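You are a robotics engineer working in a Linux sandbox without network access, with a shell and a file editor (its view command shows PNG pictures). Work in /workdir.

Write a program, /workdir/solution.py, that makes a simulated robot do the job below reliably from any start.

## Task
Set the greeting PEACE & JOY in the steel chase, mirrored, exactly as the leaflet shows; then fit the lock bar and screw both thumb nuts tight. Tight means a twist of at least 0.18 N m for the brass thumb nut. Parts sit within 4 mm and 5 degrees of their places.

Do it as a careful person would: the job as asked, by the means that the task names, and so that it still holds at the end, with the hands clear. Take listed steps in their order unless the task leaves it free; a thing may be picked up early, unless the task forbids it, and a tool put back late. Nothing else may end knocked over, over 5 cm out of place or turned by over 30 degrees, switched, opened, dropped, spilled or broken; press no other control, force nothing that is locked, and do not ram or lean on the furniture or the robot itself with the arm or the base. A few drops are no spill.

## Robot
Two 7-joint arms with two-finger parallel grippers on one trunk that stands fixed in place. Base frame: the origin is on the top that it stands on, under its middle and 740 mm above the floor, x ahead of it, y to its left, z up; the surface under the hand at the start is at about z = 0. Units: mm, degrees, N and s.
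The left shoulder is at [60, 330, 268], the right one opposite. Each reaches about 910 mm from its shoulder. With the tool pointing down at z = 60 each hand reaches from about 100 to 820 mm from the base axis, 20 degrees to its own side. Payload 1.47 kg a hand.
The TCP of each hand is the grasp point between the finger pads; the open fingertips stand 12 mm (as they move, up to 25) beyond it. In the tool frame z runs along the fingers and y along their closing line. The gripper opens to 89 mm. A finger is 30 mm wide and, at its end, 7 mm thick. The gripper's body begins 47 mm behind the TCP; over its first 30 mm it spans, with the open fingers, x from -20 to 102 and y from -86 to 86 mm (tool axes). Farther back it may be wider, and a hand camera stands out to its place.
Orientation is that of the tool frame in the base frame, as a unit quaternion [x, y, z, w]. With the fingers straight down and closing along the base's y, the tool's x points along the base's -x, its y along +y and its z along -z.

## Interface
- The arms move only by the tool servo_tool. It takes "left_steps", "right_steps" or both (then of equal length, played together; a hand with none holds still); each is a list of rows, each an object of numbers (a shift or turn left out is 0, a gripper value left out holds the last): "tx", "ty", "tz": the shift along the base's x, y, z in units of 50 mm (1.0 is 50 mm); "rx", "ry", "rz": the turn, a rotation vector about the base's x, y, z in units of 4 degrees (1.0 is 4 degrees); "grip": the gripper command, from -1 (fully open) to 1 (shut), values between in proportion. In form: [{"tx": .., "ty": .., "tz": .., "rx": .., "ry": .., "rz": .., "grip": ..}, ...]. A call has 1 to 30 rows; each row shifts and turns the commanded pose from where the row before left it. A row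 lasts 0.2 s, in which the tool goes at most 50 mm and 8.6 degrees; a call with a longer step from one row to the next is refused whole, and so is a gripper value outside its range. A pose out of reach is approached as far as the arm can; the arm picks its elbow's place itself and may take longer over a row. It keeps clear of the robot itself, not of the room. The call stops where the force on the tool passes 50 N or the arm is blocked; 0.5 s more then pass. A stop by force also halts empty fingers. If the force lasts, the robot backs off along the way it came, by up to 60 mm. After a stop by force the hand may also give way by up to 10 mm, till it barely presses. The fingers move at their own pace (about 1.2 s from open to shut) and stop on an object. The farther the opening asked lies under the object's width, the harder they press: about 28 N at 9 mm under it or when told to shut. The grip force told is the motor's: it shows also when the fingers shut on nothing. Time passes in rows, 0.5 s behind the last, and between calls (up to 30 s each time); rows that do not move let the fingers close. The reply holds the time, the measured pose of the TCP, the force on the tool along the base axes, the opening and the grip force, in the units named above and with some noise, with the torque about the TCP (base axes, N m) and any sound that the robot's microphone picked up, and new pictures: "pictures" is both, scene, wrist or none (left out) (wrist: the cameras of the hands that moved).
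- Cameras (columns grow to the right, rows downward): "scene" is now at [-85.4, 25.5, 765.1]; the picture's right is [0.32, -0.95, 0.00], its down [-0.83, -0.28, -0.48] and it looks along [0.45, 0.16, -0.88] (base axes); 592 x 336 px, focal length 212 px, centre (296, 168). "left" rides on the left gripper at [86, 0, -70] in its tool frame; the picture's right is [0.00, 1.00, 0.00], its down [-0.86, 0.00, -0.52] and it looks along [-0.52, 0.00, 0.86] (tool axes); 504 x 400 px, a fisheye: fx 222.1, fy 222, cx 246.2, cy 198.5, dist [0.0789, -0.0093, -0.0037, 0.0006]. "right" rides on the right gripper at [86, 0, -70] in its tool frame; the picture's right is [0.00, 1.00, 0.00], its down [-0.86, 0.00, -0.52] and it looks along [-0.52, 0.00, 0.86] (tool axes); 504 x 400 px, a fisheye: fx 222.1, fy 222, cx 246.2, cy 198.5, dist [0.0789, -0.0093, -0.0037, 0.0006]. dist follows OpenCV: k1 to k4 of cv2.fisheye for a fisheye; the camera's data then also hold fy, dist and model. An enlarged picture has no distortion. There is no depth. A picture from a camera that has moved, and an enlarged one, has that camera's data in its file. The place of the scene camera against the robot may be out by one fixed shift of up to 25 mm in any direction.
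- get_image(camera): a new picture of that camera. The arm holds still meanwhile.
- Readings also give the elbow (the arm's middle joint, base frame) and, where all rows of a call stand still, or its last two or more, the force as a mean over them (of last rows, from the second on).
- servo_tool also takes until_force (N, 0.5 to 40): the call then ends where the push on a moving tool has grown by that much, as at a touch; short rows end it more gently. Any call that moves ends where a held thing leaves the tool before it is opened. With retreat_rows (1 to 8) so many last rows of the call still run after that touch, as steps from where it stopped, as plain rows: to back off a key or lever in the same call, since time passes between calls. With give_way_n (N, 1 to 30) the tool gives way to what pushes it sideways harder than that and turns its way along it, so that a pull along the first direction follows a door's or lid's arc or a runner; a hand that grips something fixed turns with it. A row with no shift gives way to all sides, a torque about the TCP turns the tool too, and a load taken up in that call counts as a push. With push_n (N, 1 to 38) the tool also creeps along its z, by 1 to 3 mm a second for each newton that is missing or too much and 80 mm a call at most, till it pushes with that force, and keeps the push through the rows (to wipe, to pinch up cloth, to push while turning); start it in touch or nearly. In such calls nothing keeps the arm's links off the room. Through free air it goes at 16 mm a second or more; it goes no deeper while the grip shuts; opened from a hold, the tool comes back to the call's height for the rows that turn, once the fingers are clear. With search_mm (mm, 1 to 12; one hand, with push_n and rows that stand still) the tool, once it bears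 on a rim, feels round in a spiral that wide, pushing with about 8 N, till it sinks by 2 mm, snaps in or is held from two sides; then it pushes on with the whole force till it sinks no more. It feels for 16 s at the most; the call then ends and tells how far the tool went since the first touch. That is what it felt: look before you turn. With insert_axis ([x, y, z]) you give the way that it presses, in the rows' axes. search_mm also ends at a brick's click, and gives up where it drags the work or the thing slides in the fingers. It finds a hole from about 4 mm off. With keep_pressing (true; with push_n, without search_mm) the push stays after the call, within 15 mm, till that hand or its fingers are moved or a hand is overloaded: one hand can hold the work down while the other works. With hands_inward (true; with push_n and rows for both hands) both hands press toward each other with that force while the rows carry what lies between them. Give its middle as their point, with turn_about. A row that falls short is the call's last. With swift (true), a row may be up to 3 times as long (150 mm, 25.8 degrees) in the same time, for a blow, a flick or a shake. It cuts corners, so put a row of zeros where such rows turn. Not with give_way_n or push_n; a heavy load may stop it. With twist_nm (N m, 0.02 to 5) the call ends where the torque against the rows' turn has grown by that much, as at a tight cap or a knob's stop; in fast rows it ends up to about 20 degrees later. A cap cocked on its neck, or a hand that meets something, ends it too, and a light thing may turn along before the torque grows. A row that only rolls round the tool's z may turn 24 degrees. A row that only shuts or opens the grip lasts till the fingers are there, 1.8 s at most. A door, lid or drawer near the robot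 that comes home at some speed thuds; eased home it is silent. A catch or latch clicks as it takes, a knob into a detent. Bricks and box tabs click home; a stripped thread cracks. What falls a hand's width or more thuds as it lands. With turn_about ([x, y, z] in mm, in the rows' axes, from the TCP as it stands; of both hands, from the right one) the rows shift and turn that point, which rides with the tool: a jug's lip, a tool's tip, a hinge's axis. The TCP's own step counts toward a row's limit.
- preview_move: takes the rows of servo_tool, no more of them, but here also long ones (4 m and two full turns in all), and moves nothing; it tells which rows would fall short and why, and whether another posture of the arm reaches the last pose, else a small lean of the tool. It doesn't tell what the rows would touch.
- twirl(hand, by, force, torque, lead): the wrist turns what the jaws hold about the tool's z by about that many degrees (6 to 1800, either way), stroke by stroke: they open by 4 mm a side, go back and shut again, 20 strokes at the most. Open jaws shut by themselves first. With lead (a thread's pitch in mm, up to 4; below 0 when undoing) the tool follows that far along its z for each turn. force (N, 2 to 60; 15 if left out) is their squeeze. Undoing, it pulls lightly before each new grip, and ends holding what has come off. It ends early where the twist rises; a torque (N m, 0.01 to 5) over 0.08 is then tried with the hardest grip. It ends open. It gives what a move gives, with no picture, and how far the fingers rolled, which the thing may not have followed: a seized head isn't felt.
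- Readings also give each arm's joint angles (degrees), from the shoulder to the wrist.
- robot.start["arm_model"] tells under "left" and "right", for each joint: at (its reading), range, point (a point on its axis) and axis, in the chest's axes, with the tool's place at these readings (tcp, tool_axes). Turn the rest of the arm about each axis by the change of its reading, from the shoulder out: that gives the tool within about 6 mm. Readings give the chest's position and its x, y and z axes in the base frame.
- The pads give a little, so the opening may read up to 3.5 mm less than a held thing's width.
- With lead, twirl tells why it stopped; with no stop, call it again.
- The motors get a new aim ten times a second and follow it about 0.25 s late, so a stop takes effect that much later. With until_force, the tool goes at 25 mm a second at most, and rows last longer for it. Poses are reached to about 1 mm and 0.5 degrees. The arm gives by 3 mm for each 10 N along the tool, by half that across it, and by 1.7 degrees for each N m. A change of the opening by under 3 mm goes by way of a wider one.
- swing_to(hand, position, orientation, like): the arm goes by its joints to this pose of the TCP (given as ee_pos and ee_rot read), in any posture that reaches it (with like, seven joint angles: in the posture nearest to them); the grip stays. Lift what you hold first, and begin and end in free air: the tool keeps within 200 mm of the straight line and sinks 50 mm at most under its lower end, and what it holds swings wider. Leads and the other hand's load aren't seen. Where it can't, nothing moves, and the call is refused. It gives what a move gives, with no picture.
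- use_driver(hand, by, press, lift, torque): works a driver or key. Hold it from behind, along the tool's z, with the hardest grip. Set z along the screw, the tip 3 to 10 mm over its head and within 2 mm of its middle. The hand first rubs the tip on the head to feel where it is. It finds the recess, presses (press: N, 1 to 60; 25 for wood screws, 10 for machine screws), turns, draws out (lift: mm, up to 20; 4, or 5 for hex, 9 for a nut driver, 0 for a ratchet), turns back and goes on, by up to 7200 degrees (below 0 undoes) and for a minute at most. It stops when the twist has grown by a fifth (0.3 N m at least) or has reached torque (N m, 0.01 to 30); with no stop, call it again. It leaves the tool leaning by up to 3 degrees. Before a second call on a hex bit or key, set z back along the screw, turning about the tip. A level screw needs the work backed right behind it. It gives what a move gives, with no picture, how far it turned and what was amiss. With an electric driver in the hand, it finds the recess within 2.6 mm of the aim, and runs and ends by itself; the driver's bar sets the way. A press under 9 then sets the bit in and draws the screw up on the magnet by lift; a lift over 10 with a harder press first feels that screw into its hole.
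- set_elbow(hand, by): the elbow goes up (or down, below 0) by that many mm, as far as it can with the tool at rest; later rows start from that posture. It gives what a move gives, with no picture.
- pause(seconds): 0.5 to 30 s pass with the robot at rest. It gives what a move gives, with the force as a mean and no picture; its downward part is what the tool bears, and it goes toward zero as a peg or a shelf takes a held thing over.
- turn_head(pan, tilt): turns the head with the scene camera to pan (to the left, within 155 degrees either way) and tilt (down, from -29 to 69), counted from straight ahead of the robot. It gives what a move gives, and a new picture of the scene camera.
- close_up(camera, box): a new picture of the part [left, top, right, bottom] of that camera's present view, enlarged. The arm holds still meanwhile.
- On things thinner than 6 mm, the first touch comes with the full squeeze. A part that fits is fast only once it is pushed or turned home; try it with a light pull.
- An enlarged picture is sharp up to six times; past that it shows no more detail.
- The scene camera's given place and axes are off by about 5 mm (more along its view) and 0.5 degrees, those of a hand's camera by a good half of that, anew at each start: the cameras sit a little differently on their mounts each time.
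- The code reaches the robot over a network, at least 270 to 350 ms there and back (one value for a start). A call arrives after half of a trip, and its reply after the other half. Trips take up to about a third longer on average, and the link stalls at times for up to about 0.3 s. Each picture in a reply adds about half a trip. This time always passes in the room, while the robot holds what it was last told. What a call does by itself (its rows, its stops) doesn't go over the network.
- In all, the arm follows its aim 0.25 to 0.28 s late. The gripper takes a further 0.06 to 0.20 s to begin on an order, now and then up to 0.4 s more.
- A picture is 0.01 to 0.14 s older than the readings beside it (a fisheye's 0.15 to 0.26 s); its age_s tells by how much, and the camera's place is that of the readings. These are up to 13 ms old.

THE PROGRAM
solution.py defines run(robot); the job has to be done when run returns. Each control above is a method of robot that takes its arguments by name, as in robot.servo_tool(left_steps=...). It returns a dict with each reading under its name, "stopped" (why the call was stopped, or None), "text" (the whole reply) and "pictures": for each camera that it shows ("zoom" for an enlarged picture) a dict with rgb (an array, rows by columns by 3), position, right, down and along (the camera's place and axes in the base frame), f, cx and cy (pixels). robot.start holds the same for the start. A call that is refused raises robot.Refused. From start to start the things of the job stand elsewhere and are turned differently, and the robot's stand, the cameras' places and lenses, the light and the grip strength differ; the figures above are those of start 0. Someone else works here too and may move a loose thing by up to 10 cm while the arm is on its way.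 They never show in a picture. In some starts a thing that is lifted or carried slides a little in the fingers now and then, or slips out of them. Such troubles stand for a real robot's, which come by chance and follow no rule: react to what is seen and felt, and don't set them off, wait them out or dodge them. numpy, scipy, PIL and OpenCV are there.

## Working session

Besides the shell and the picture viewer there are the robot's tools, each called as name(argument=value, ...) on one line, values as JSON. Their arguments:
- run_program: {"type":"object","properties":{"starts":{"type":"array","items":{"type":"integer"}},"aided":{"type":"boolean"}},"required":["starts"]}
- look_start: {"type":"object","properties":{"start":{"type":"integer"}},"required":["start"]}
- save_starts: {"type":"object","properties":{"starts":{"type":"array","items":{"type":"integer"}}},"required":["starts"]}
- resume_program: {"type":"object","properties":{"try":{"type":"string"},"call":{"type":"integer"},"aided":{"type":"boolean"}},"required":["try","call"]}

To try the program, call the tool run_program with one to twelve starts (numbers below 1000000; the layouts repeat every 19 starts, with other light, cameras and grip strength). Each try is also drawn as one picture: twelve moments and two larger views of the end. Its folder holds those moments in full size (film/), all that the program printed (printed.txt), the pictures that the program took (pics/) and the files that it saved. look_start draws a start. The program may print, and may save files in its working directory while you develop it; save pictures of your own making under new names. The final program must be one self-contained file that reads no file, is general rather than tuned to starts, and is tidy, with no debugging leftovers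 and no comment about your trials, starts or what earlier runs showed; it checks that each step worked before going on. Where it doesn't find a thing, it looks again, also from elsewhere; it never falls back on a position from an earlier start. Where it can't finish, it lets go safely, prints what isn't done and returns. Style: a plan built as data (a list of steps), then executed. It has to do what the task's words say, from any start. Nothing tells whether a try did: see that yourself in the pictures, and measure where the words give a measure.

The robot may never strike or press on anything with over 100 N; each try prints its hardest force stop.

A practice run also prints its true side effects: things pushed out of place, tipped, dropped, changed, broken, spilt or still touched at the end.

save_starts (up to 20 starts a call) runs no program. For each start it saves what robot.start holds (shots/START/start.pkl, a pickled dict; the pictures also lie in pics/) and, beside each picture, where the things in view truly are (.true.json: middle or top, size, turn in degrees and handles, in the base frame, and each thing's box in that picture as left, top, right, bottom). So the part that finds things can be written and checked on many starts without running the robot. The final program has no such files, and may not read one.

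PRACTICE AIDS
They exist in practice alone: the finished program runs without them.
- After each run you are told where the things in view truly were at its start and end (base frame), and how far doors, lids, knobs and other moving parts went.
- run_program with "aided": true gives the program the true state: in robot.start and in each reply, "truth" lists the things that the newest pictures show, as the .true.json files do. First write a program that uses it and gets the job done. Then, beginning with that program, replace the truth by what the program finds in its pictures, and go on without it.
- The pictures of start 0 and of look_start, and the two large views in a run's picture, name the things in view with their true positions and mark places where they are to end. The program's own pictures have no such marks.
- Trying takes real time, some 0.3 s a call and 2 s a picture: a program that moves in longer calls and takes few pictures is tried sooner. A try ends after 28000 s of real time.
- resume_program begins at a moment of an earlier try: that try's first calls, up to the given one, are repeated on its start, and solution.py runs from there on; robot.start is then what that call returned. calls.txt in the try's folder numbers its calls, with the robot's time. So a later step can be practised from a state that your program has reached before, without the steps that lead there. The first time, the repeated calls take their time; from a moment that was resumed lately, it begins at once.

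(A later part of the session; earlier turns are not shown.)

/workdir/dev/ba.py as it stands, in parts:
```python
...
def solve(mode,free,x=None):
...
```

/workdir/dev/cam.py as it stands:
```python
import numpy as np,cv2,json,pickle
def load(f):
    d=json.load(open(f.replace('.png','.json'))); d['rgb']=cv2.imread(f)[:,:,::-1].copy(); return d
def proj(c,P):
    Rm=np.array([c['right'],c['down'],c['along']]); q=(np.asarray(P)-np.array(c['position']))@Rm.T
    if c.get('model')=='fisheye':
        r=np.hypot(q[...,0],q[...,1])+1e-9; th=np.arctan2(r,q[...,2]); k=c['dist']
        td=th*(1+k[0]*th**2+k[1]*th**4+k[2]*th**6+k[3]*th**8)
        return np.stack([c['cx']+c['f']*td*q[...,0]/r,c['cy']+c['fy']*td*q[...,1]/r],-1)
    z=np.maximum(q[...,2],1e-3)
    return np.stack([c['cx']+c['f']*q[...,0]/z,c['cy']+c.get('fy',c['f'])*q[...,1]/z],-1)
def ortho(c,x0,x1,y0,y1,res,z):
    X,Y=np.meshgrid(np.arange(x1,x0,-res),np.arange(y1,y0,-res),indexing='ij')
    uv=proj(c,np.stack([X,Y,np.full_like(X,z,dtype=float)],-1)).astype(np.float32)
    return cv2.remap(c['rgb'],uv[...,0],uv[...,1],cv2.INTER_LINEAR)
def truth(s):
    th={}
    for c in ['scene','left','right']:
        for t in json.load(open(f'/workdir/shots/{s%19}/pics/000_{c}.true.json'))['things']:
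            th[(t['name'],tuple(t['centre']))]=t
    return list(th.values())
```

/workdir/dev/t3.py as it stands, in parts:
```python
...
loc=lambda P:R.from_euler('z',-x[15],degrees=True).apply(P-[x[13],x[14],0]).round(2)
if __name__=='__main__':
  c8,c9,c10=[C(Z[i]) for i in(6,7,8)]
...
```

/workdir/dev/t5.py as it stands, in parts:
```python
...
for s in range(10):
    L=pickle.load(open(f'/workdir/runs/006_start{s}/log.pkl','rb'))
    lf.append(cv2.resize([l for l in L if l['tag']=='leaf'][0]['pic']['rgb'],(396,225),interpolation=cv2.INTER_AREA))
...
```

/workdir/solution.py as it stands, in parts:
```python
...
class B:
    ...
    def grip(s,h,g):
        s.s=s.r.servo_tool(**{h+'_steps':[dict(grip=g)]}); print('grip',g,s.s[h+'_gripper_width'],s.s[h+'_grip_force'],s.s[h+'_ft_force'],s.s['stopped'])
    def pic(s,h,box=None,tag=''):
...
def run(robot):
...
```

View /workdir/dev/a.png

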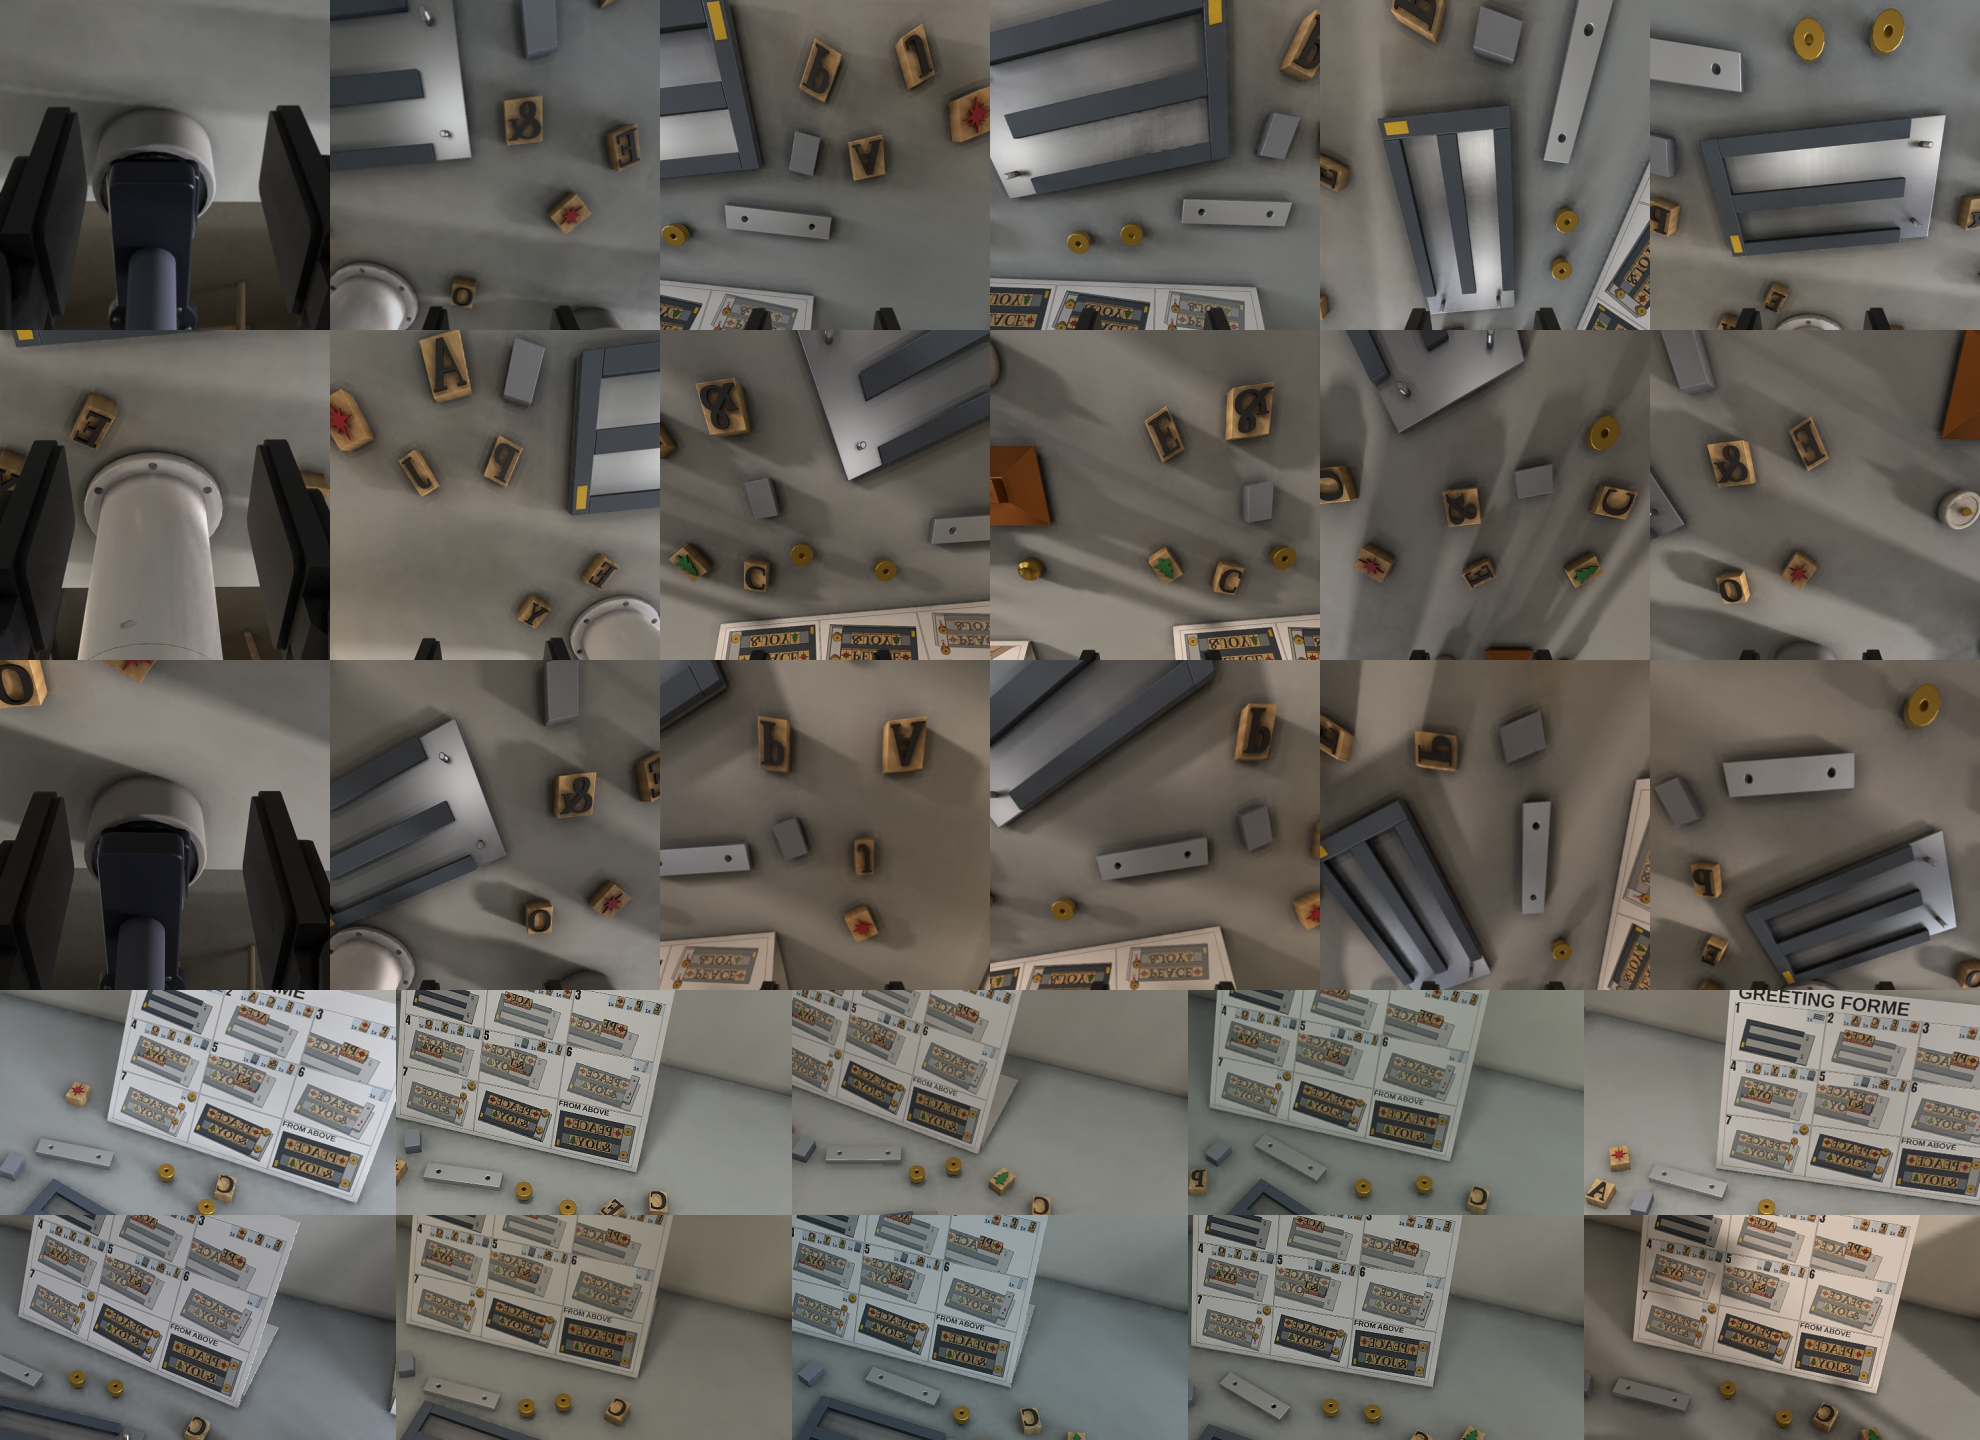

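```bash
mkdir -p /workdir/dev/src && cd /workdir/dev
python3 - <<'E'
import json,numpy as np,textwrap,cv2
G=json.load(open('glyphs.json'))
G['star']=[[0,150,-21,50,-68,75,-44,21,-130,0,-44,-21,-68,-75,-21,-50,0,-150,21,-50,68,-75,44,-21,130,0,44,21,68,75,21,50]] if 0 else G['star']
out=''
for n in ['P','E','A','C','&','J','O','Y','star','tree']:
    P=[np.reshape(p,(-1,2)) for p in G[n]]; c=(P[0].min(0)+P[0].max(0))//2
    out+=f'    "{n}": (\n'
    for k,p in enumerate(P):
        p=p-c; a=np.sum(p[:,0]*np.roll(p[:,1],-1)-p[:,1]*np.roll(p[:,0],-1))
        if (a>0)!=(k==0): p=p[::-1]
        ls=textwrap.wrap(' '.join(f'{x},{y}' for x,y in p),88)
        out+='\n'.join('        "'+l+(' "' if i<len(ls)-1 else '",') for i,l in enumerate(ls))+'\n'
    out+='    ),\n'
open('src/15_glyphs.py','w').write('''
# Outlines of the raised, mirrored glyphs in tenths of a millimetre: the rim, then any holes.
GLYPHS = {
'''+out+'}\n')
E
cat > src/10_head.py <<'E'
"""Set PEACE & JOY in the steel chase, fit the lock bar and tighten both thumb nuts.

The job is the list of steps that build_plan() returns; run() executes it. Lengths are in mm,
angles in degrees, and a pose is a 4 x 4 matrix in the base frame. A part's own frame has its
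origin in the middle of its foot, x along the line of type, y toward the glyph's top and z up.
"""
from dataclasses import dataclass
from functools import lru_cache
from itertools import product

import cv2
import numpy as np
from scipy.ndimage import gaussian_filter1d
from scipy.sparse import coo_matrix
from scipy.sparse.csgraph import dijkstra
from scipy.spatial.transform import Rotation

# ---------------------------------------------------------------------------------------------
# The kit
# ---------------------------------------------------------------------------------------------

# The leaflet's two lines, each from the chase's closed end, and their channels' middles.
LINES = (
    ("star", "E", "C", "A", "E", "P", "star"),
    ("spacer", "tree", "Y", "O", "J", "&", "spacer"),
)
LINE_Y = (28.5, -28.5)
WIDTHS = {"P": 25, "E": 23, "A": 33, "C": 27, "&": 35, "J": 19, "O": 31, "Y": 29,
          "star": 30, "tree": 26, "spacer": 25}
BLOCK_LENGTH, BLOCK_HEIGHT, GLYPH_TOP = 36.0, 20.0, 23.0
BED_Z, RAIL_Z, STUD_Z = 8.0, 18.0, 32.0
WALL_X, RAIL_END_X, STUD_X = -105.0, 86.0, 101.7
STUD_Y = (40.0, -40.0)
BAR_SIZE = (28.0, 124.0, 12.0)
NUT_SIZE = (26.0, 26.0, 24.0)
LEAFLET_WIDTH, LEAFLET_LENGTH, LEAFLET_SLOPE = 420.0, 297.0, 60.0
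E
cat > src/20_geometry.py <<'E'


# ---------------------------------------------------------------------------------------------
# Geometry
# ---------------------------------------------------------------------------------------------

def frame(x=0.0, y=0.0, z=0.0, yaw=0.0, pitch=0.0, roll=0.0):
    """The pose at (x, y, z), turned about z, then about its own y, then about its own x."""
    pose = np.eye(4)
    pose[:3, :3] = Rotation.from_euler("ZYX", [yaw, pitch, roll], degrees=True).as_matrix()
    pose[:3, 3] = x, y, z
    return pose


def nudge(delta):
    """The pose given by a shift and a rotation vector."""
    pose = np.eye(4)
    pose[:3, :3] = cv2.Rodrigues(np.radians(delta[3:6]))[0]
    pose[:3, 3] = delta[:3]
    return pose


def shifted(pose, by):
    """The pose moved along the base axes."""
    moved = pose.copy()
    moved[:3, 3] += by
    return moved


def inverse(pose):
    return np.linalg.inv(pose)


def transform(pose, points):
    return np.asarray(points, float) @ pose[:3, :3].T + pose[:3, 3]


def wrapped(angle, period=360.0):
    return (angle + period / 2) % period - period / 2


def heading(vector):
    return float(np.degrees(np.arctan2(vector[1], vector[0])))


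def yaw_of(pose):
    return heading(pose[:, 0])


def lean_of(pose):
    """The angle between a pose's z axis and straight up."""
    return float(np.degrees(np.arccos(np.clip(pose[2, 2], -1, 1))))


def turn_between(start, end):
    """The rotation vector about the base axes that takes one pose's axes to the other's."""
    return Rotation.from_matrix(end[:3, :3] @ start[:3, :3].T).as_rotvec(degrees=True)


def apart(first, second):
    """The level distance between two poses."""
    return float(np.linalg.norm(first[:2, 3] - second[:2, 3]))


def unit(vectors):
    return vectors / (np.linalg.norm(vectors, axis=-1, keepdims=True) + 1e-12)


class Box:
    """A box between two corners of a frame."""

    def __init__(self, pose, low, high):
        self.pose, self.low, self.high = pose, np.array(low, float), np.array(high, float)
        self.into = inverse(pose)

    def at(self, pose):
        return Box(pose @ self.pose, self.low, self.high)

    def distance(self, points):
        """Signed distances of points from the box."""
        local = transform(self.into, points)
        over = np.maximum(self.low - local, local - self.high)
        return np.linalg.norm(np.maximum(over, 0), axis=-1) + np.minimum(over.max(axis=-1), 0)

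    def hides(self, eye, points, margin):
        """Which sight lines from the eye to the points pass through the box grown by margin."""
        start = transform(self.into, eye)
        along = transform(self.into, points) - start + 1e-9
        first, second = (self.low - margin - start) / along, (self.high + margin - start) / along
        enter = np.minimum(first, second).max(axis=-1)
        leave = np.maximum(first, second).min(axis=-1)
        return (enter < leave) & (enter < 1) & (leave > 0)


def fingertip(opening):
    """How far the fingertips stand beyond the TCP; they swing on 55 mm links."""
    return float(np.sqrt(55.0 ** 2 - (opening / 2 - 9.5) ** 2) - 29.8)


def finger_boxes(opening):
    """Each finger's plate and the rib on its back, in the tool frame."""
    tip, inner = fingertip(opening), opening / 2
    return [box for side in (frame(), frame(yaw=180)) for box in (
        Box(side, (-15.5, inner, tip - 60), (15.5, inner + 7, tip)),
        Box(side, (-10, inner + 7, tip - 60), (10, inner + 15, tip - 8)))]
E
cat > src/30_shapes.py <<'E'


# ---------------------------------------------------------------------------------------------
# Shapes: the edges by which a thing shows in a picture
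# ---------------------------------------------------------------------------------------------

# How a thing's colour (red, green, blue) differs from what lies around it.
YELLOWER, DARKER, REDDER, UNLIKE = (1, 0, -1), (-1, 0, 0), (0, -1, 0), (0, 0, 0)


def edge(start, end, face, other_face, contrast, spacing, crease=False):
    """Samples of one edge, as rows of point, tangent, its two faces' normals, contrast, crease.

    An edge counts where it is part of the outline; a crease also where both faces show.
    """
    start, end = np.array(start, float), np.array(end, float)
    count = int(round(np.linalg.norm(end - start) / spacing))
    points = start + ((np.arange(count) + 0.5) / max(count, 1))[:, None] * (end - start)
    rest = np.r_[unit(end - start), face, other_face, contrast, crease]
    return np.c_[points, np.tile(rest, (count, 1))]


def prism(outline, low, high, contrast, spacing, uprights=False, crease=False):
    """The edges of an anticlockwise outline raised from low (None: only its top) to high."""
    outline = np.array(outline, float)
    following = np.roll(outline, -1, axis=0)
    sides = np.c_[unit(following - outline)[:, ::-1] * (1, -1), np.zeros(len(outline))]
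    edges = []
    for start, end, side, before in zip(outline, following, sides, np.roll(sides, 1, axis=0)):
        under = (0, 0, -1) + 0.01 * side if low is None else side
        edges.append(edge([*start, high], [*end, high], (0, 0, 1), under, contrast, spacing, crease))
        if low is not None:
            edges.append(edge([*start, low], [*end, low], (0, 0, -1), side, contrast, spacing, crease))
        if uprights:
            edges.append(edge([*start, low], [*start, high], side, before, contrast, spacing))
    return np.vstack(edges)


def rectangle(x_low, y_low, x_high, y_high):
    return [(x_low, y_low), (x_high, y_low), (x_high, y_high), (x_low, y_high)]


def circle(radius, y=0.0, corners=16):
    angles = np.arange(corners) * 2 * np.pi / corners
    return np.c_[np.cos(angles), np.sin(angles)] * radius / np.cos(np.pi / corners) + (0, y)


def glyph_outlines(kind):
    return [np.array([corner.split(",") for corner in text.split()], float) / 10
            for text in GLYPHS[kind]]


@dataclass(eq=False)
class Shape:
    edges: np.ndarray
    size: tuple       # along x, y and z
    solids: list      # boxes that fill it
    face: float       # height of the face by which it is found from above
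    period: float     # the turn after which it looks the same; 0 if it is round

    def seen_from(self, eye):
        """Points, tangents, outward directions and contrasts of the edges that the eye sees."""
        points, tangents, face, other_face, contrast, crease = np.split(
            self.edges, (3, 6, 9, 12, 15), axis=1)
        sight = unit(eye - points)
        shows, other_shows = (sight * face).sum(1) > 0, (sight * other_face).sum(1) > 0
        keep = (shows != other_shows) | (shows & (crease[:, 0] > 0))
        for solid in self.solids:
            keep &= ~solid.hides(eye, points, -1.0)
        return points[keep], tangents[keep], unit(face + other_face)[keep], contrast[keep]


def slab(width, length, height, contrast):
    """The edges and the solid of a slightly bevelled block."""
    x, y = width / 2 - 0.1, length / 2 - 0.1
    edges = prism(rectangle(-x, -y, x, y), 0.4, height - 0.5, contrast, 2.0, uprights=True)
    return edges, [Box(frame(), (-x, -y, 0), (x, y, height))]


def block_shape(kind):
    width = WIDTHS[kind]
    if kind == "spacer":
        edges, solids = slab(width, BLOCK_LENGTH, BLOCK_HEIGHT, UNLIKE)
        return Shape(edges, (width, BLOCK_LENGTH, BLOCK_HEIGHT), solids, BLOCK_HEIGHT, 180)
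    edges, solids = slab(width, BLOCK_LENGTH, BLOCK_HEIGHT, YELLOWER)
    ink = REDDER if kind == "star" else DARKER
    relief = [prism(line, BLOCK_HEIGHT, GLYPH_TOP, ink, 1.8) for line in glyph_outlines(kind)]
    return Shape(np.vstack([edges, *relief]), (width, BLOCK_LENGTH, GLYPH_TOP), solids,
                 (BLOCK_HEIGHT + GLYPH_TOP) / 2, 180 if kind in ("O", "star") else 360)


def bar_shape():
    edges, solids = slab(*BAR_SIZE, UNLIKE)
    holes = [prism(circle(4.1, y), None, BAR_SIZE[2], UNLIKE, 1.5) for y in STUD_Y]
    return Shape(np.vstack([edges, *holes]), BAR_SIZE, solids, BAR_SIZE[2], 180)


def nut_shape():
    head = prism(circle(12.8, corners=40), 12.4, 23.4, YELLOWER, 2.0, uprights=True)
    neck = prism(circle(7.9, corners=28), 0.4, 11.0, YELLOWER, 2.0, uprights=True)
    solids = [Box(frame(yaw=yaw), (-12.6, -5, 11.5), (12.6, 5, 24)) for yaw in range(0, 180, 30)]
    return Shape(np.vstack([head, neck[neck[:, 2] < 10.9]]), NUT_SIZE, solids, 23.4, 0)


def chase_shape():
    wall, end = WALL_X, RAIL_END_X
    half = [(-123, -64), (end, -64), (end, -47), (wall, -47), (wall, -10), (end, -10)]
    rails = prism(half + [(x, -y) for x, y in half[::-1]], BED_Z + 0.4, RAIL_Z - 0.5, DARKER, 4.0)
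    flush_with_bed = (rails[:, 2] < BED_Z + 1) & ((rails[:, 0] < -122) | (abs(rails[:, 1]) > 63))
    tag = prism(rectangle(-119, -58.3, -109, -36.3), None, RAIL_Z, YELLOWER, 1.5)
    solids = [Box(frame(), (-123, -64, 0), (123, 64, BED_Z)),
              Box(frame(), (-123, -64, 0), (wall, 64, RAIL_Z))]
    solids += [Box(frame(), (wall, low, 0), (end, high, RAIL_Z))
               for low, high in ((-64, -47), (-10, 10), (47, 64))]
    solids += [Box(frame(STUD_X, y), (-3, -3, 0), (3, 3, STUD_Z)) for y in STUD_Y]
    return Shape(np.vstack([rails[~flush_with_bed], tag]), (246, 128, STUD_Z), solids, RAIL_Z, 360)


def fingers_shape(opening):
    """The outline of both fingertips as the hand's own camera sees it, in the tool frame."""
    tip, inner, edges = fingertip(opening), opening / 2, []
    for side in (1, -1):
        pad, back = side * inner, side * (inner + FINGER[0])
        for start, end, face, other_face in (
                ((13, pad, tip + FINGER[1]), (-12, pad, tip + FINGER[1]), (0, -side, 0), (0, 0, 1)),
                ((FINGER[2], pad, tip - 5), (FINGER[2], pad, tip - 30), (0, -side, 0), (-1, 0, 0)),
                ((15.5, back, tip - 2), (15.5, back, tip - 14), (1, 0, 0), (0, side, 0)),
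                ((15.5, back - side, tip + FINGER[3]), (15.5, back - 4 * side, tip + FINGER[3]), (1, 0, 0), (0, 0, 1))):
            edges.append(edge(start, end, face, other_face, DARKER, 0.7))
    return Shape(np.vstack(edges), (), [], 0, 360)


FINGER = [7, -1, -15, 0]
SHAPES = {kind: block_shape(kind) for kind in WIDTHS}
SHAPES.update(bar=bar_shape(), nut=nut_shape(), chase=chase_shape())
E
cat > src/40_vision.py <<'E'


# ---------------------------------------------------------------------------------------------
# Vision: measuring poses by fitting edges
# ---------------------------------------------------------------------------------------------

CAMERA_AT = (86.0, 0.0, -70.0)
CAMERA_AXES = frame(pitch=-31.11) @ frame(yaw=90)
LEVEL, FREE = (0, 1, 5), (0, 1, 2, 3, 4, 5)


class View:
    """An enlarged picture of a hand camera, with the tool's pose at that moment.

    mount is that hand's correction of its camera's place; all its views share it.
    """

    def __init__(self, picture, tool_position, opening, mount):
        self.rgb = np.asarray(picture["rgb"], np.float32)
        self.focal, self.centre = picture["f"], np.array([picture["cx"], picture["cy"]])
        axes = np.array([picture["right"], picture["down"], picture["along"]]).T
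        self.tool = frame(*tool_position)
        self.tool[:3, :3] = Rotation.from_matrix(axes @ CAMERA_AXES[:3, :3].T).as_matrix()
        self.opening, self.mount = opening, mount
        self.fingers = [box.at(self.tool) for box in finger_boxes(opening)]

    def camera(self):
        return self.tool @ shifted(nudge(self.mount), CAMERA_AT) @ CAMERA_AXES

    def project(self, points):
        local = transform(inverse(self.camera()), points)
        return self.centre + self.focal * local[..., :2] / np.maximum(local[..., 2:], 1.0)

    def shows(self, points, hiders):
        """Which points lie inside the picture and behind none of the boxes."""
        pixels, eye = self.project(points), self.camera()[:3, 3]
        shown = ((pixels > 3) & (pixels < np.array(self.rgb.shape[1::-1]) - 4)).all(axis=-1)
        for box in hiders:
            shown[shown] = ~box.hides(eye, points[shown], 0.8)
        return shown

    def colours(self, pixels, blur=0.0):
        image = cv2.GaussianBlur(self.rgb, (0, 0), blur) if blur > 0.4 else self.rgb
        return cv2.remap(image, pixels.astype(np.float32), None, cv2.INTER_LINEAR,
                         borderMode=cv2.BORDER_REPLICATE)

    def scale(self, point):
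        """Pixels to the millimetre at a point."""
        return self.focal / max(transform(inverse(self.camera()), point)[2], 50.0)


class Match:
    """Where a view shows the edges of a shape, within reach (mm) of where a pose puts them."""

    def __init__(self, view, shape, pose, reach, hiders):
        eye = transform(inverse(pose), view.camera()[:3, 3])
        points, tangents, outward, contrast = shape.seen_from(eye)
        shown = view.shows(transform(pose, points), hiders)
        self.view, self.points = view, points[shown]
        self.share = shown.mean() if len(shown) else 0.0
        self.scale = view.scale(pose[:3, 3])
        self.normals = self.found = np.zeros((0, 2))
        self.strength = np.zeros(0)
        if shown.any():
            pixels = view.project(transform(pose, self.points))
            along = unit(view.project(transform(pose, self.points + tangents[shown])) - pixels)
            outside = view.project(transform(pose, self.points + outward[shown])) - pixels
            normals = along[:, ::-1] * (1, -1)
            self.normals = normals * np.sign((normals * outside).sum(1))[:, None]
            self.search(pixels, along, contrast[shown], max(reach * self.scale, 2.5))

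    def search(self, pixels, along, contrast, reach):
        offsets = np.arange(-round(2 * reach) - 5, round(2 * reach) + 6) / 2
        lines = pixels[:, None] + offsets[:, None] * self.normals[:, None]
        profile = np.mean([self.view.colours(lines + k * along[:, None]) for k in (-1, 0, 1)], 0)
        drop = -2 * gaussian_filter1d(profile, 1.6, axis=1, order=1)
        response = np.where(contrast.any(1)[:, None], (drop * contrast[:, None]).sum(2),
                            np.linalg.norm(drop, axis=2) / np.sqrt(3))
        liked = np.exp(-0.5 * (offsets / reach) ** 2)
        best, rows = (response * liked)[:, 5:-5].argmax(1) + 5, np.arange(len(pixels))
        before, peak, after = (response[rows, best + k] for k in (-1, 0, 1))
        bend = np.minimum(before - 2 * peak + after, -1e-6)
        offset = offsets[best] + 0.25 * np.clip((before - after) / bend, -2, 2)
        self.found = pixels + offset[:, None] * self.normals
        self.strength = np.clip(peak / (0.02 * profile.mean() + 0.5), 0, 1)

    def misses(self, pose):
        """How many pixels each edge point lies from the edge found for it."""
        pixels = self.view.project(transform(pose, self.points))
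        return ((pixels - self.found) * self.normals).sum(1)

    def weights(self, pose, reach):
        spread = max(0.35 * reach * self.scale, 0.6)
        return self.strength / (1 + (self.misses(pose) / spread) ** 2)

    def hits(self, pose):
        return self.strength * (abs(self.misses(pose)) < max(0.9, 0.4 * self.scale))


def improvement(misses, weights, count, stiffness, strain=0.0):
    """One weighted Gauss-Newton step for count unknowns, each held back by a spring."""
    now = misses(np.zeros(count))
    slopes = np.column_stack([(misses(step) - now) / 0.01 for step in 0.01 * np.eye(count)])
    normal = slopes.T @ (slopes * weights[:, None]) + np.eye(count) * stiffness
    return -np.linalg.solve(normal, slopes.T @ (weights * now) + stiffness * strain)


def fit(views, shape, pose, freedoms=LEVEL, reaches=(3, 2, 1.2, 1.2), hiders=()):
    """The pose that best puts a shape's edges on those seen, and the share of edges that agree."""
    freedoms = [k for k in freedoms if k != 5 or shape.period]
    middle = frame(z=shape.size[2] / 2)
    foot = inverse(middle)

    def changed(step):
        delta = np.zeros(6)
        delta[freedoms] = step
        return pose @ middle @ nudge(delta) @ foot

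    def misses(step):
        trial = changed(step)
        return np.concatenate([match.misses(trial) for match in matches])

    for reach in reaches:
        matches = [Match(view, shape, pose, reach, [*view.fingers, *hiders]) for view in views]
        matches = [match for match in matches if match.share > 0.1 and len(match.points) > 15]
        if not matches:
            return pose, 0.0
        views = [match.view for match in matches]
        for _ in range(2):
            weights = np.concatenate([match.weights(pose, reach) for match in matches])
            pose = changed(improvement(misses, weights, len(freedoms), 0.3))
    return pose, float(np.concatenate([match.hits(pose) for match in matches]).mean())


def calibrate(finger_view, chase_views=(), chase=None):
    """Correct a camera's mount so that its own fingers and the chase show where they are."""
    mount, fingers = finger_view.mount, fingers_shape(finger_view.opening)
    chase = frame() if chase is None else chase

    def poses(step):
        return [finger_view.tool] + [chase @ frame(*step[6:8], 0, step[8])] * len(chase_views)

    def misses(step):
        mount[:] += step[:6]
        result = np.concatenate([match.misses(pose) for match, pose in zip(matches, poses(step))])
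        mount[:] -= step[:6]
        return result

    turn_stiffness = 30.0 if chase_views else 1e5
    stiffness = np.repeat([0.3, turn_stiffness, 0.3], 3)
    for reach in (3, 2, 1.2, 1.2) if chase_views else (8, 6, 4, 2, 1):
        matches = [Match(finger_view, fingers, finger_view.tool, reach, ())]
        matches += [Match(view, SHAPES["chase"], chase, reach, view.fingers) for view in chase_views]
        for _ in range(2):
            weights = [match.weights(pose, reach) for match, pose in zip(matches, poses(np.zeros(9)))]
            weights[0] = weights[0] * FINGER_WEIGHT
            step = improvement(misses, np.concatenate(weights), 9, stiffness, np.r_[mount, 0, 0, 0])
            mount[:] += step[:6]
            chase = chase @ frame(*step[6:8], 0, step[8])
    return chase, matches[0].hits(finger_view.tool).mean(), matches


FINGER_WEIGHT = 0.3
E
cat > src/45_search.py <<'E'


# ---------------------------------------------------------------------------------------------
# Vision: finding things in a plan view of the table
# ---------------------------------------------------------------------------------------------

class Plan:
    """Views merged on a level plane; rows run along the base's x and columns along its y."""

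    def __init__(self, views, area, height, cell, feature):
        (x_low, y_low), (x_high, y_high) = area
        grid = np.meshgrid(np.arange(x_low, x_high, cell), np.arange(y_low, y_high, cell),
                           [height], indexing="ij")
        self.points, self.cell = np.concatenate(grid, axis=2), cell
        total, weight = 0.0, 1e-9
        for view in views:
            sight = self.points - view.camera()[:3, 3]
            shown = view.shows(self.points, view.fingers).astype(np.uint8)
            shown = cv2.erode(shown, np.ones((5, 5), np.uint8))
            trust = (shown * unit(sight)[..., 2] ** 12)[..., None]
            blur = 0.4 * cell * view.focal / abs(sight[0, 0, 2])
            total = total + trust * feature(view.colours(view.project(self.points), blur), view)
            weight = weight + trust
        self.image = (total / weight).astype(np.float32)
        self.seen = weight[..., 0] > 1e-6

    def correlate(self, template):
        pad = len(template) // 2
        padded = np.pad(self.image, ((pad, pad), (pad, pad), (0, 0)))
        return cv2.matchTemplate(padded, template, cv2.TM_CCORR)

    def peaks(self, score, least, spacing, most):
        """The cells of the highest scores, at least spacing apart."""
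        score, cells = score.copy(), []
        while len(cells) < most and score.max() > least:
            cell = np.unravel_index(score.argmax(), score.shape)
            score[np.linalg.norm(self.points - self.points[cell], axis=2) < spacing] = -np.inf
            cells.append(cell)
        return cells


def slopes_of(colours):
    """The change of log colour from cell to cell along x and along y."""
    image = cv2.GaussianBlur(np.log(colours + 12), (0, 0), 0.6)
    return cv2.Sobel(image, -1, 0, 1) / 8, cv2.Sobel(image, -1, 1, 0) / 8


def edge_feature(colours, view):
    """Edges as vectors of twice their direction, so that either polarity counts alike."""
    dx, dy = slopes_of(colours)
    doubled = np.dstack([(dx * dx - dy * dy).mean(2), (2 * dx * dy).mean(2)])
    return doubled / (np.linalg.norm(doubled, axis=2, keepdims=True) + 0.02 ** 2)


def rise_feature(colours, view):
    """Edges as vectors toward their brighter side."""
    rise = np.dstack([slope.mean(2) for slope in slopes_of(colours)])
    return rise / (np.linalg.norm(rise, axis=2, keepdims=True) + 0.03)


def ink_feature(colours, view):
    """Lightness in which every glyph is dark on its wood, and warmth against the grey table."""
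    grey = np.median(view.rgb[::8, ::8].reshape(-1, 3), axis=0)
    red, green, blue = np.moveaxis((colours + 4) / (grey + 4), 2, 0)
    return np.dstack([np.minimum(0.8 * red, green), (red - blue) / (red + green + blue)])


def outline_template(shape, yaw, cell):
    """The edge_feature of a shape's top face, scaled so that a perfect match scores one."""
    top = shape.edges[abs(shape.edges[:, 2] - shape.face) < 0.7]
    turn = frame(yaw=yaw)
    half = int(np.hypot(*shape.size[:2]) / 2 / cell) + 2
    cells = np.round(transform(turn, top[:, :3])[:, :2] / cell).astype(int) + half
    x, y, _ = transform(turn, top[:, 3:6]).T
    template = np.zeros((2 * half + 1, 2 * half + 1, 2), np.float32)
    np.add.at(template, tuple(cells.T), np.c_[y * y - x * x, -2 * x * y] / len(top))
    return template


def find_by_outline(views, kind, area, floor=0.0):
    """Fitted poses and agreement of upright things of one kind, the best first."""
    shape = SHAPES[kind]
    cell = 3.0 if kind == "chase" else 1.5
    plan = Plan(views, area, floor + shape.face, cell, edge_feature)
    yaws = np.arange(0, shape.period or 1, np.degrees(2.5 * cell / np.hypot(*shape.size[:2])))
    scores = np.array([plan.correlate(outline_template(shape, yaw, cell)) for yaw in yaws])
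    found = []
    for row, column in plan.peaks(scores.max(0), 0.3, 12, 8):
        x, y, _ = plan.points[row, column]
        pose = frame(x, y, floor, yaws[scores[:, row, column].argmax()])
        found.append((*fit(views, shape, pose, reaches=(2 * cell, 2, 1.2, 1.2)), scores[:, row, column].max()))
    return sorted(found, key=lambda entry: -entry[1])


@lru_cache(maxsize=None)
def glyph_templates(cell, half):
    """Every glyph at every tenth degree: labels, patterns of zero mean and unit length, masks."""
    labels, patterns, masks, fine, size = [], [], [], 6, 2 * half + 1

    def drawn(outlines, yaw):
        canvas = np.zeros((size * fine, size * fine), np.float32)
        turned = [np.array(line) @ frame(yaw=yaw)[:2, :2].T for line in outlines]
        corners = [np.round(line[:, ::-1] * fine / cell + (size * fine - 1) / 2) for line in turned]
        cv2.fillPoly(canvas, [line.astype(np.int32) for line in corners], 1.0)
        canvas = cv2.GaussianBlur(canvas, (0, 0), 0.5 * fine)
        return cv2.resize(canvas, (size, size), interpolation=cv2.INTER_AREA).ravel()

    for kind in GLYPHS:
        x, y = WIDTHS[kind] / 2, BLOCK_LENGTH / 2
        for yaw in range(0, SHAPES[kind].period, 10):
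            mask = drawn([rectangle(-x, -y, x, y)], yaw) > 0.8
            pattern = -drawn(glyph_outlines(kind), yaw)
            labels.append((kind, yaw))
            patterns.append(unit((pattern - pattern[mask].mean()) * mask))
            masks.append(mask)
    return labels, np.array(patterns, np.float32), np.array(masks, np.float32)


def likeness(views, kind, pose):
    """The correlation of what the views show on a type block's face with its glyph."""
    x, y = np.meshgrid(np.arange(1, WIDTHS[kind] - 0.9, 0.5) - WIDTHS[kind] / 2,
                       np.arange(1, BLOCK_LENGTH - 0.9, 0.5) - BLOCK_LENGTH / 2)
    points = transform(pose, np.dstack([x, y, np.full_like(x, GLYPH_TOP)]))
    total, weight = 0.0, 1e-9
    for view in views:
        shown = view.shows(points, view.fingers)
        sight = unit(transform(inverse(pose), view.camera()[:3, 3]) - (0, 0, GLYPH_TOP))
        if shown.mean() < 0.7 or sight[2] < 0.25:
            continue
        wood = np.ones(x.shape, np.float32)
        for depth in np.linspace(0, GLYPH_TOP - BLOCK_HEIGHT, 5):
            origin = (x[0, 0], y[0, 0]) - depth * sight[:2] / sight[2]
            corners = [np.round((line - origin) * 16).astype(np.int32) for line in glyph_outlines(kind)]
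            cv2.fillPoly(wood, corners, 0.0, shift=3)
        lightness = ink_feature(view.colours(view.project(points)), view)[..., 0][shown]
        expected = cv2.GaussianBlur(wood, (0, 0), 1.0)[shown]
        total += sight[2] ** 8 * unit(lightness - lightness.mean()) @ unit(expected - expected.mean())
        weight += sight[2] ** 8
    return float(total / weight)


def find_type(views, area, floor=0.0):
    """Kinds, poses and likenesses of the type blocks that stand face up."""
    cell, half = 1.5, 17
    plan = Plan(views, area, floor + SHAPES["E"].face, cell, ink_feature)
    labels, patterns, masks = glyph_templates(cell, half)
    wooden = cv2.blur((plan.image[..., 1] > 0.1).astype(np.float32), (21, 21)) > 0.15
    windows = np.lib.stride_tricks.sliding_window_view(
        np.pad(plan.image[..., 0], half), (2 * half + 1, 2 * half + 1))

    def scores(rows, columns):
        patches = windows[rows, columns].reshape(len(rows), -1)
        spread = patches ** 2 @ masks.T - (patches @ masks.T) ** 2 / masks.sum(1)
        return patches @ patterns.T / np.sqrt(np.maximum(spread, 0) + 0.5)

    best = np.zeros(wooden.shape, np.float32)
    cells = np.argwhere(wooden)
    for first in range(0, len(cells), 4000):
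        rows, columns = cells[first:first + 4000].T
        best[rows, columns] = scores(rows, columns).max(1)
    found = []
    for row, column in plan.peaks(best, 0.5, 14, 24):
        kind, yaw = labels[scores([row], [column]).argmax()]
        x, y, _ = plan.points[row, column]
        pose, agreement = fit(views, SHAPES[kind], frame(x, y, floor, yaw))
        found.append((kind, pose, likeness(views, kind, pose), agreement, best[row, column]))
    return found


def find_leaflet(views, area):
    """The pose of the middle of the leaflet's foot, x pointing behind it; None if not seen."""
    cell = 4.0
    plan = Plan(views, area, 0.0, cell, rise_feature)
    half = int(LEAFLET_WIDTH / 2 / cell) + 1
    foot = np.outer(np.arange(1 - half, half), (0, 1, 0))
    best, pose = 0.35, None
    for yaw in np.arange(-30, 30.1, 1.0):
        turn = frame(yaw=yaw)
        template = np.zeros((2 * half + 1, 2 * half + 1, 2), np.float32)
        cells = np.round(transform(turn, foot)[:, :2]).astype(int) + half
        np.add.at(template, tuple(cells.T), turn[:2, 0] / len(foot))
        score = plan.correlate(template)
        for peak in plan.peaks(score, best, 1, 1):
            best, pose = score[peak], frame(*plan.points[peak], yaw)
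    return pose, best
E
cat > build.sh <<'E'
#!/bin/bash
cd /workdir/dev; cat src/*.py > sol.py; python3 -c "import sol" && [ "$1" != "-n" ] && cp sol.py ../solution.py; true
E
chmod +x build.sh; ./build.sh -n
cat > t6.py <<'E'
import sol,pickle,time,sys
from sol import *
from cam import truth
np.set_printoptions(suppress=True,linewidth=200,precision=2)
def load(s,mode):
    L=pickle.load(open(f'/workdir/runs/006_start{s}/log.pkl','rb'))
    M={h:np.zeros(6) for h in('left','right')}; V={h:[] for h in M}; F={}
    for l in L:
        h=l['hand']
        if h=='scene': continue
        v=View(l['pic'],l['read'][h+'_ee_pos'],l['read'][h+'_gripper_width'],M[h])
        if mode=='cam': v=View(l['pic'],l['pic']['position']-v.tool[:3,:3]@CAMERA_AT,v.opening,M[h])
        if l['tag']=='finger': F[h]=v
        else: V[h].append(v)
    return M,V,F
if __name__=='__main__':
  for mode in('cam','ee'):
    res=[];fo=[];ce=[]
    for s in range(10):
        M,V,F=load(s,mode); t=[t for t in truth(s) if 'chase' in t['name']][0]; c0=frame(*t['centre'][:2],0,t['yaw'])
        for h in M:
            sol.FINGER_WEIGHT=.3; calibrate(F[h]); m0=M[h].copy()
            sol.FINGER_WEIGHT=0; c,_,ms=calibrate(F[h],V[h],c0); c,_,ms=calibrate(F[h],V[h],c)
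            r=np.concatenate([m.misses(c) for m in ms[1:]]); res.append(np.median(abs(r)))
            m=Match(F[h],fingers_shape(F[h].opening),F[h].tool,2,()); e=-m.misses(F[h].tool)/m.scale
            if len(e)==186: fo.append([np.median(x) for x in np.split(e,np.cumsum([36,36,17,4,36,36,17]))])
            ce.append(np.r_[c[:2,3]-c0[:2,3],yaw_of(c)-t['yaw']])
            if mode=='cam' and s<4: print(s,h,m0[:3],M[h],ce[-1])
    print(mode,np.mean(res[::2]),np.mean(res[1::2]),len(fo),'\n finger',np.median(fo,0),np.std(fo[::2],0),np.std(fo[1::2],0),'\n chase',np.std(ce[::2],0),np.std(ce[1::2],0),np.std(np.subtract(ce[::2],ce[1::2]),0))
E
time python3 t6.py
```

```text
0 left [-1.1  -2.41  1.02] [-0.22 -2.47 -0.65 -0.03 -0.26  0.08] [-0.27  0.21  0.44]
0 right [-1.36 -2.83  4.46] [-0.79 -2.4   3.05  0.02 -0.01  0.09] [1.38 1.24 0.29]
1 left [ 1.43 -1.47 -0.3 ] [ 2.01 -1.95 -2.43  0.   -0.12 -0.45] [1.09 0.16 0.27]
1 right [-4.55 -1.06  3.74] [-2.42 -0.48  2.04 -0.01 -0.17  0.1 ] [-0.15  0.77  0.1 ]
2 left [-4.5   3.45  4.86] [-4.17  3.66  3.66 -0.06 -0.15  0.3 ] [ 0.3  -0.24 -0.17]
2 right [ 0.43 -0.42  0.94] [ 1.25 -0.64 -0.58 -0.21  0.21  0.06] [ 2.09 -0.23 -0.29]
3 left [ 0.35 -2.71  0.36] [ 0.83 -2.71 -1.33 -0.12 -0.15  0.18] [-0.34 -0.57 -0.1 ]
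3 right [-4.63  0.4   1.91] [-4.04  0.13  0.97 -0.09 -0.26  0.16] [-0.44 -1.82 -0.26]
cam 0.21659123390069018 0.20112582575548132 20 
 finger [-0.36 -0.25  0.28 -1.61 -0.23 -0.13  0.2  -1.67] [0.27 0.31 0.32 0.36 0.34 0.31 0.29 0.32] [0.38 0.46 0.44 0.37 0.42 0.54 0.55 0.42] 
 chase [0.49 0.44 0.23] [1.34 1.14 0.28] [1.23 1.16 0.22]
ee 0.2278044999555136 0.20631627690096171 20 
 finger [-0.5  -0.38  0.39 -1.31  0.02  0.03  0.16 -1.31] [0.38 0.39 0.41 0.31 0.41 0.73 0.44 0.27] [0.51 0.65 0.67 0.47 0.59 0.67 0.66 0.49] 
 chase [0.42 0.47 0.26] [0.74 0.31 0.3 ] [0.51 0.4  0.26]
real	0m6.546s
user	0m6.551s
sys	0m0.156s
```

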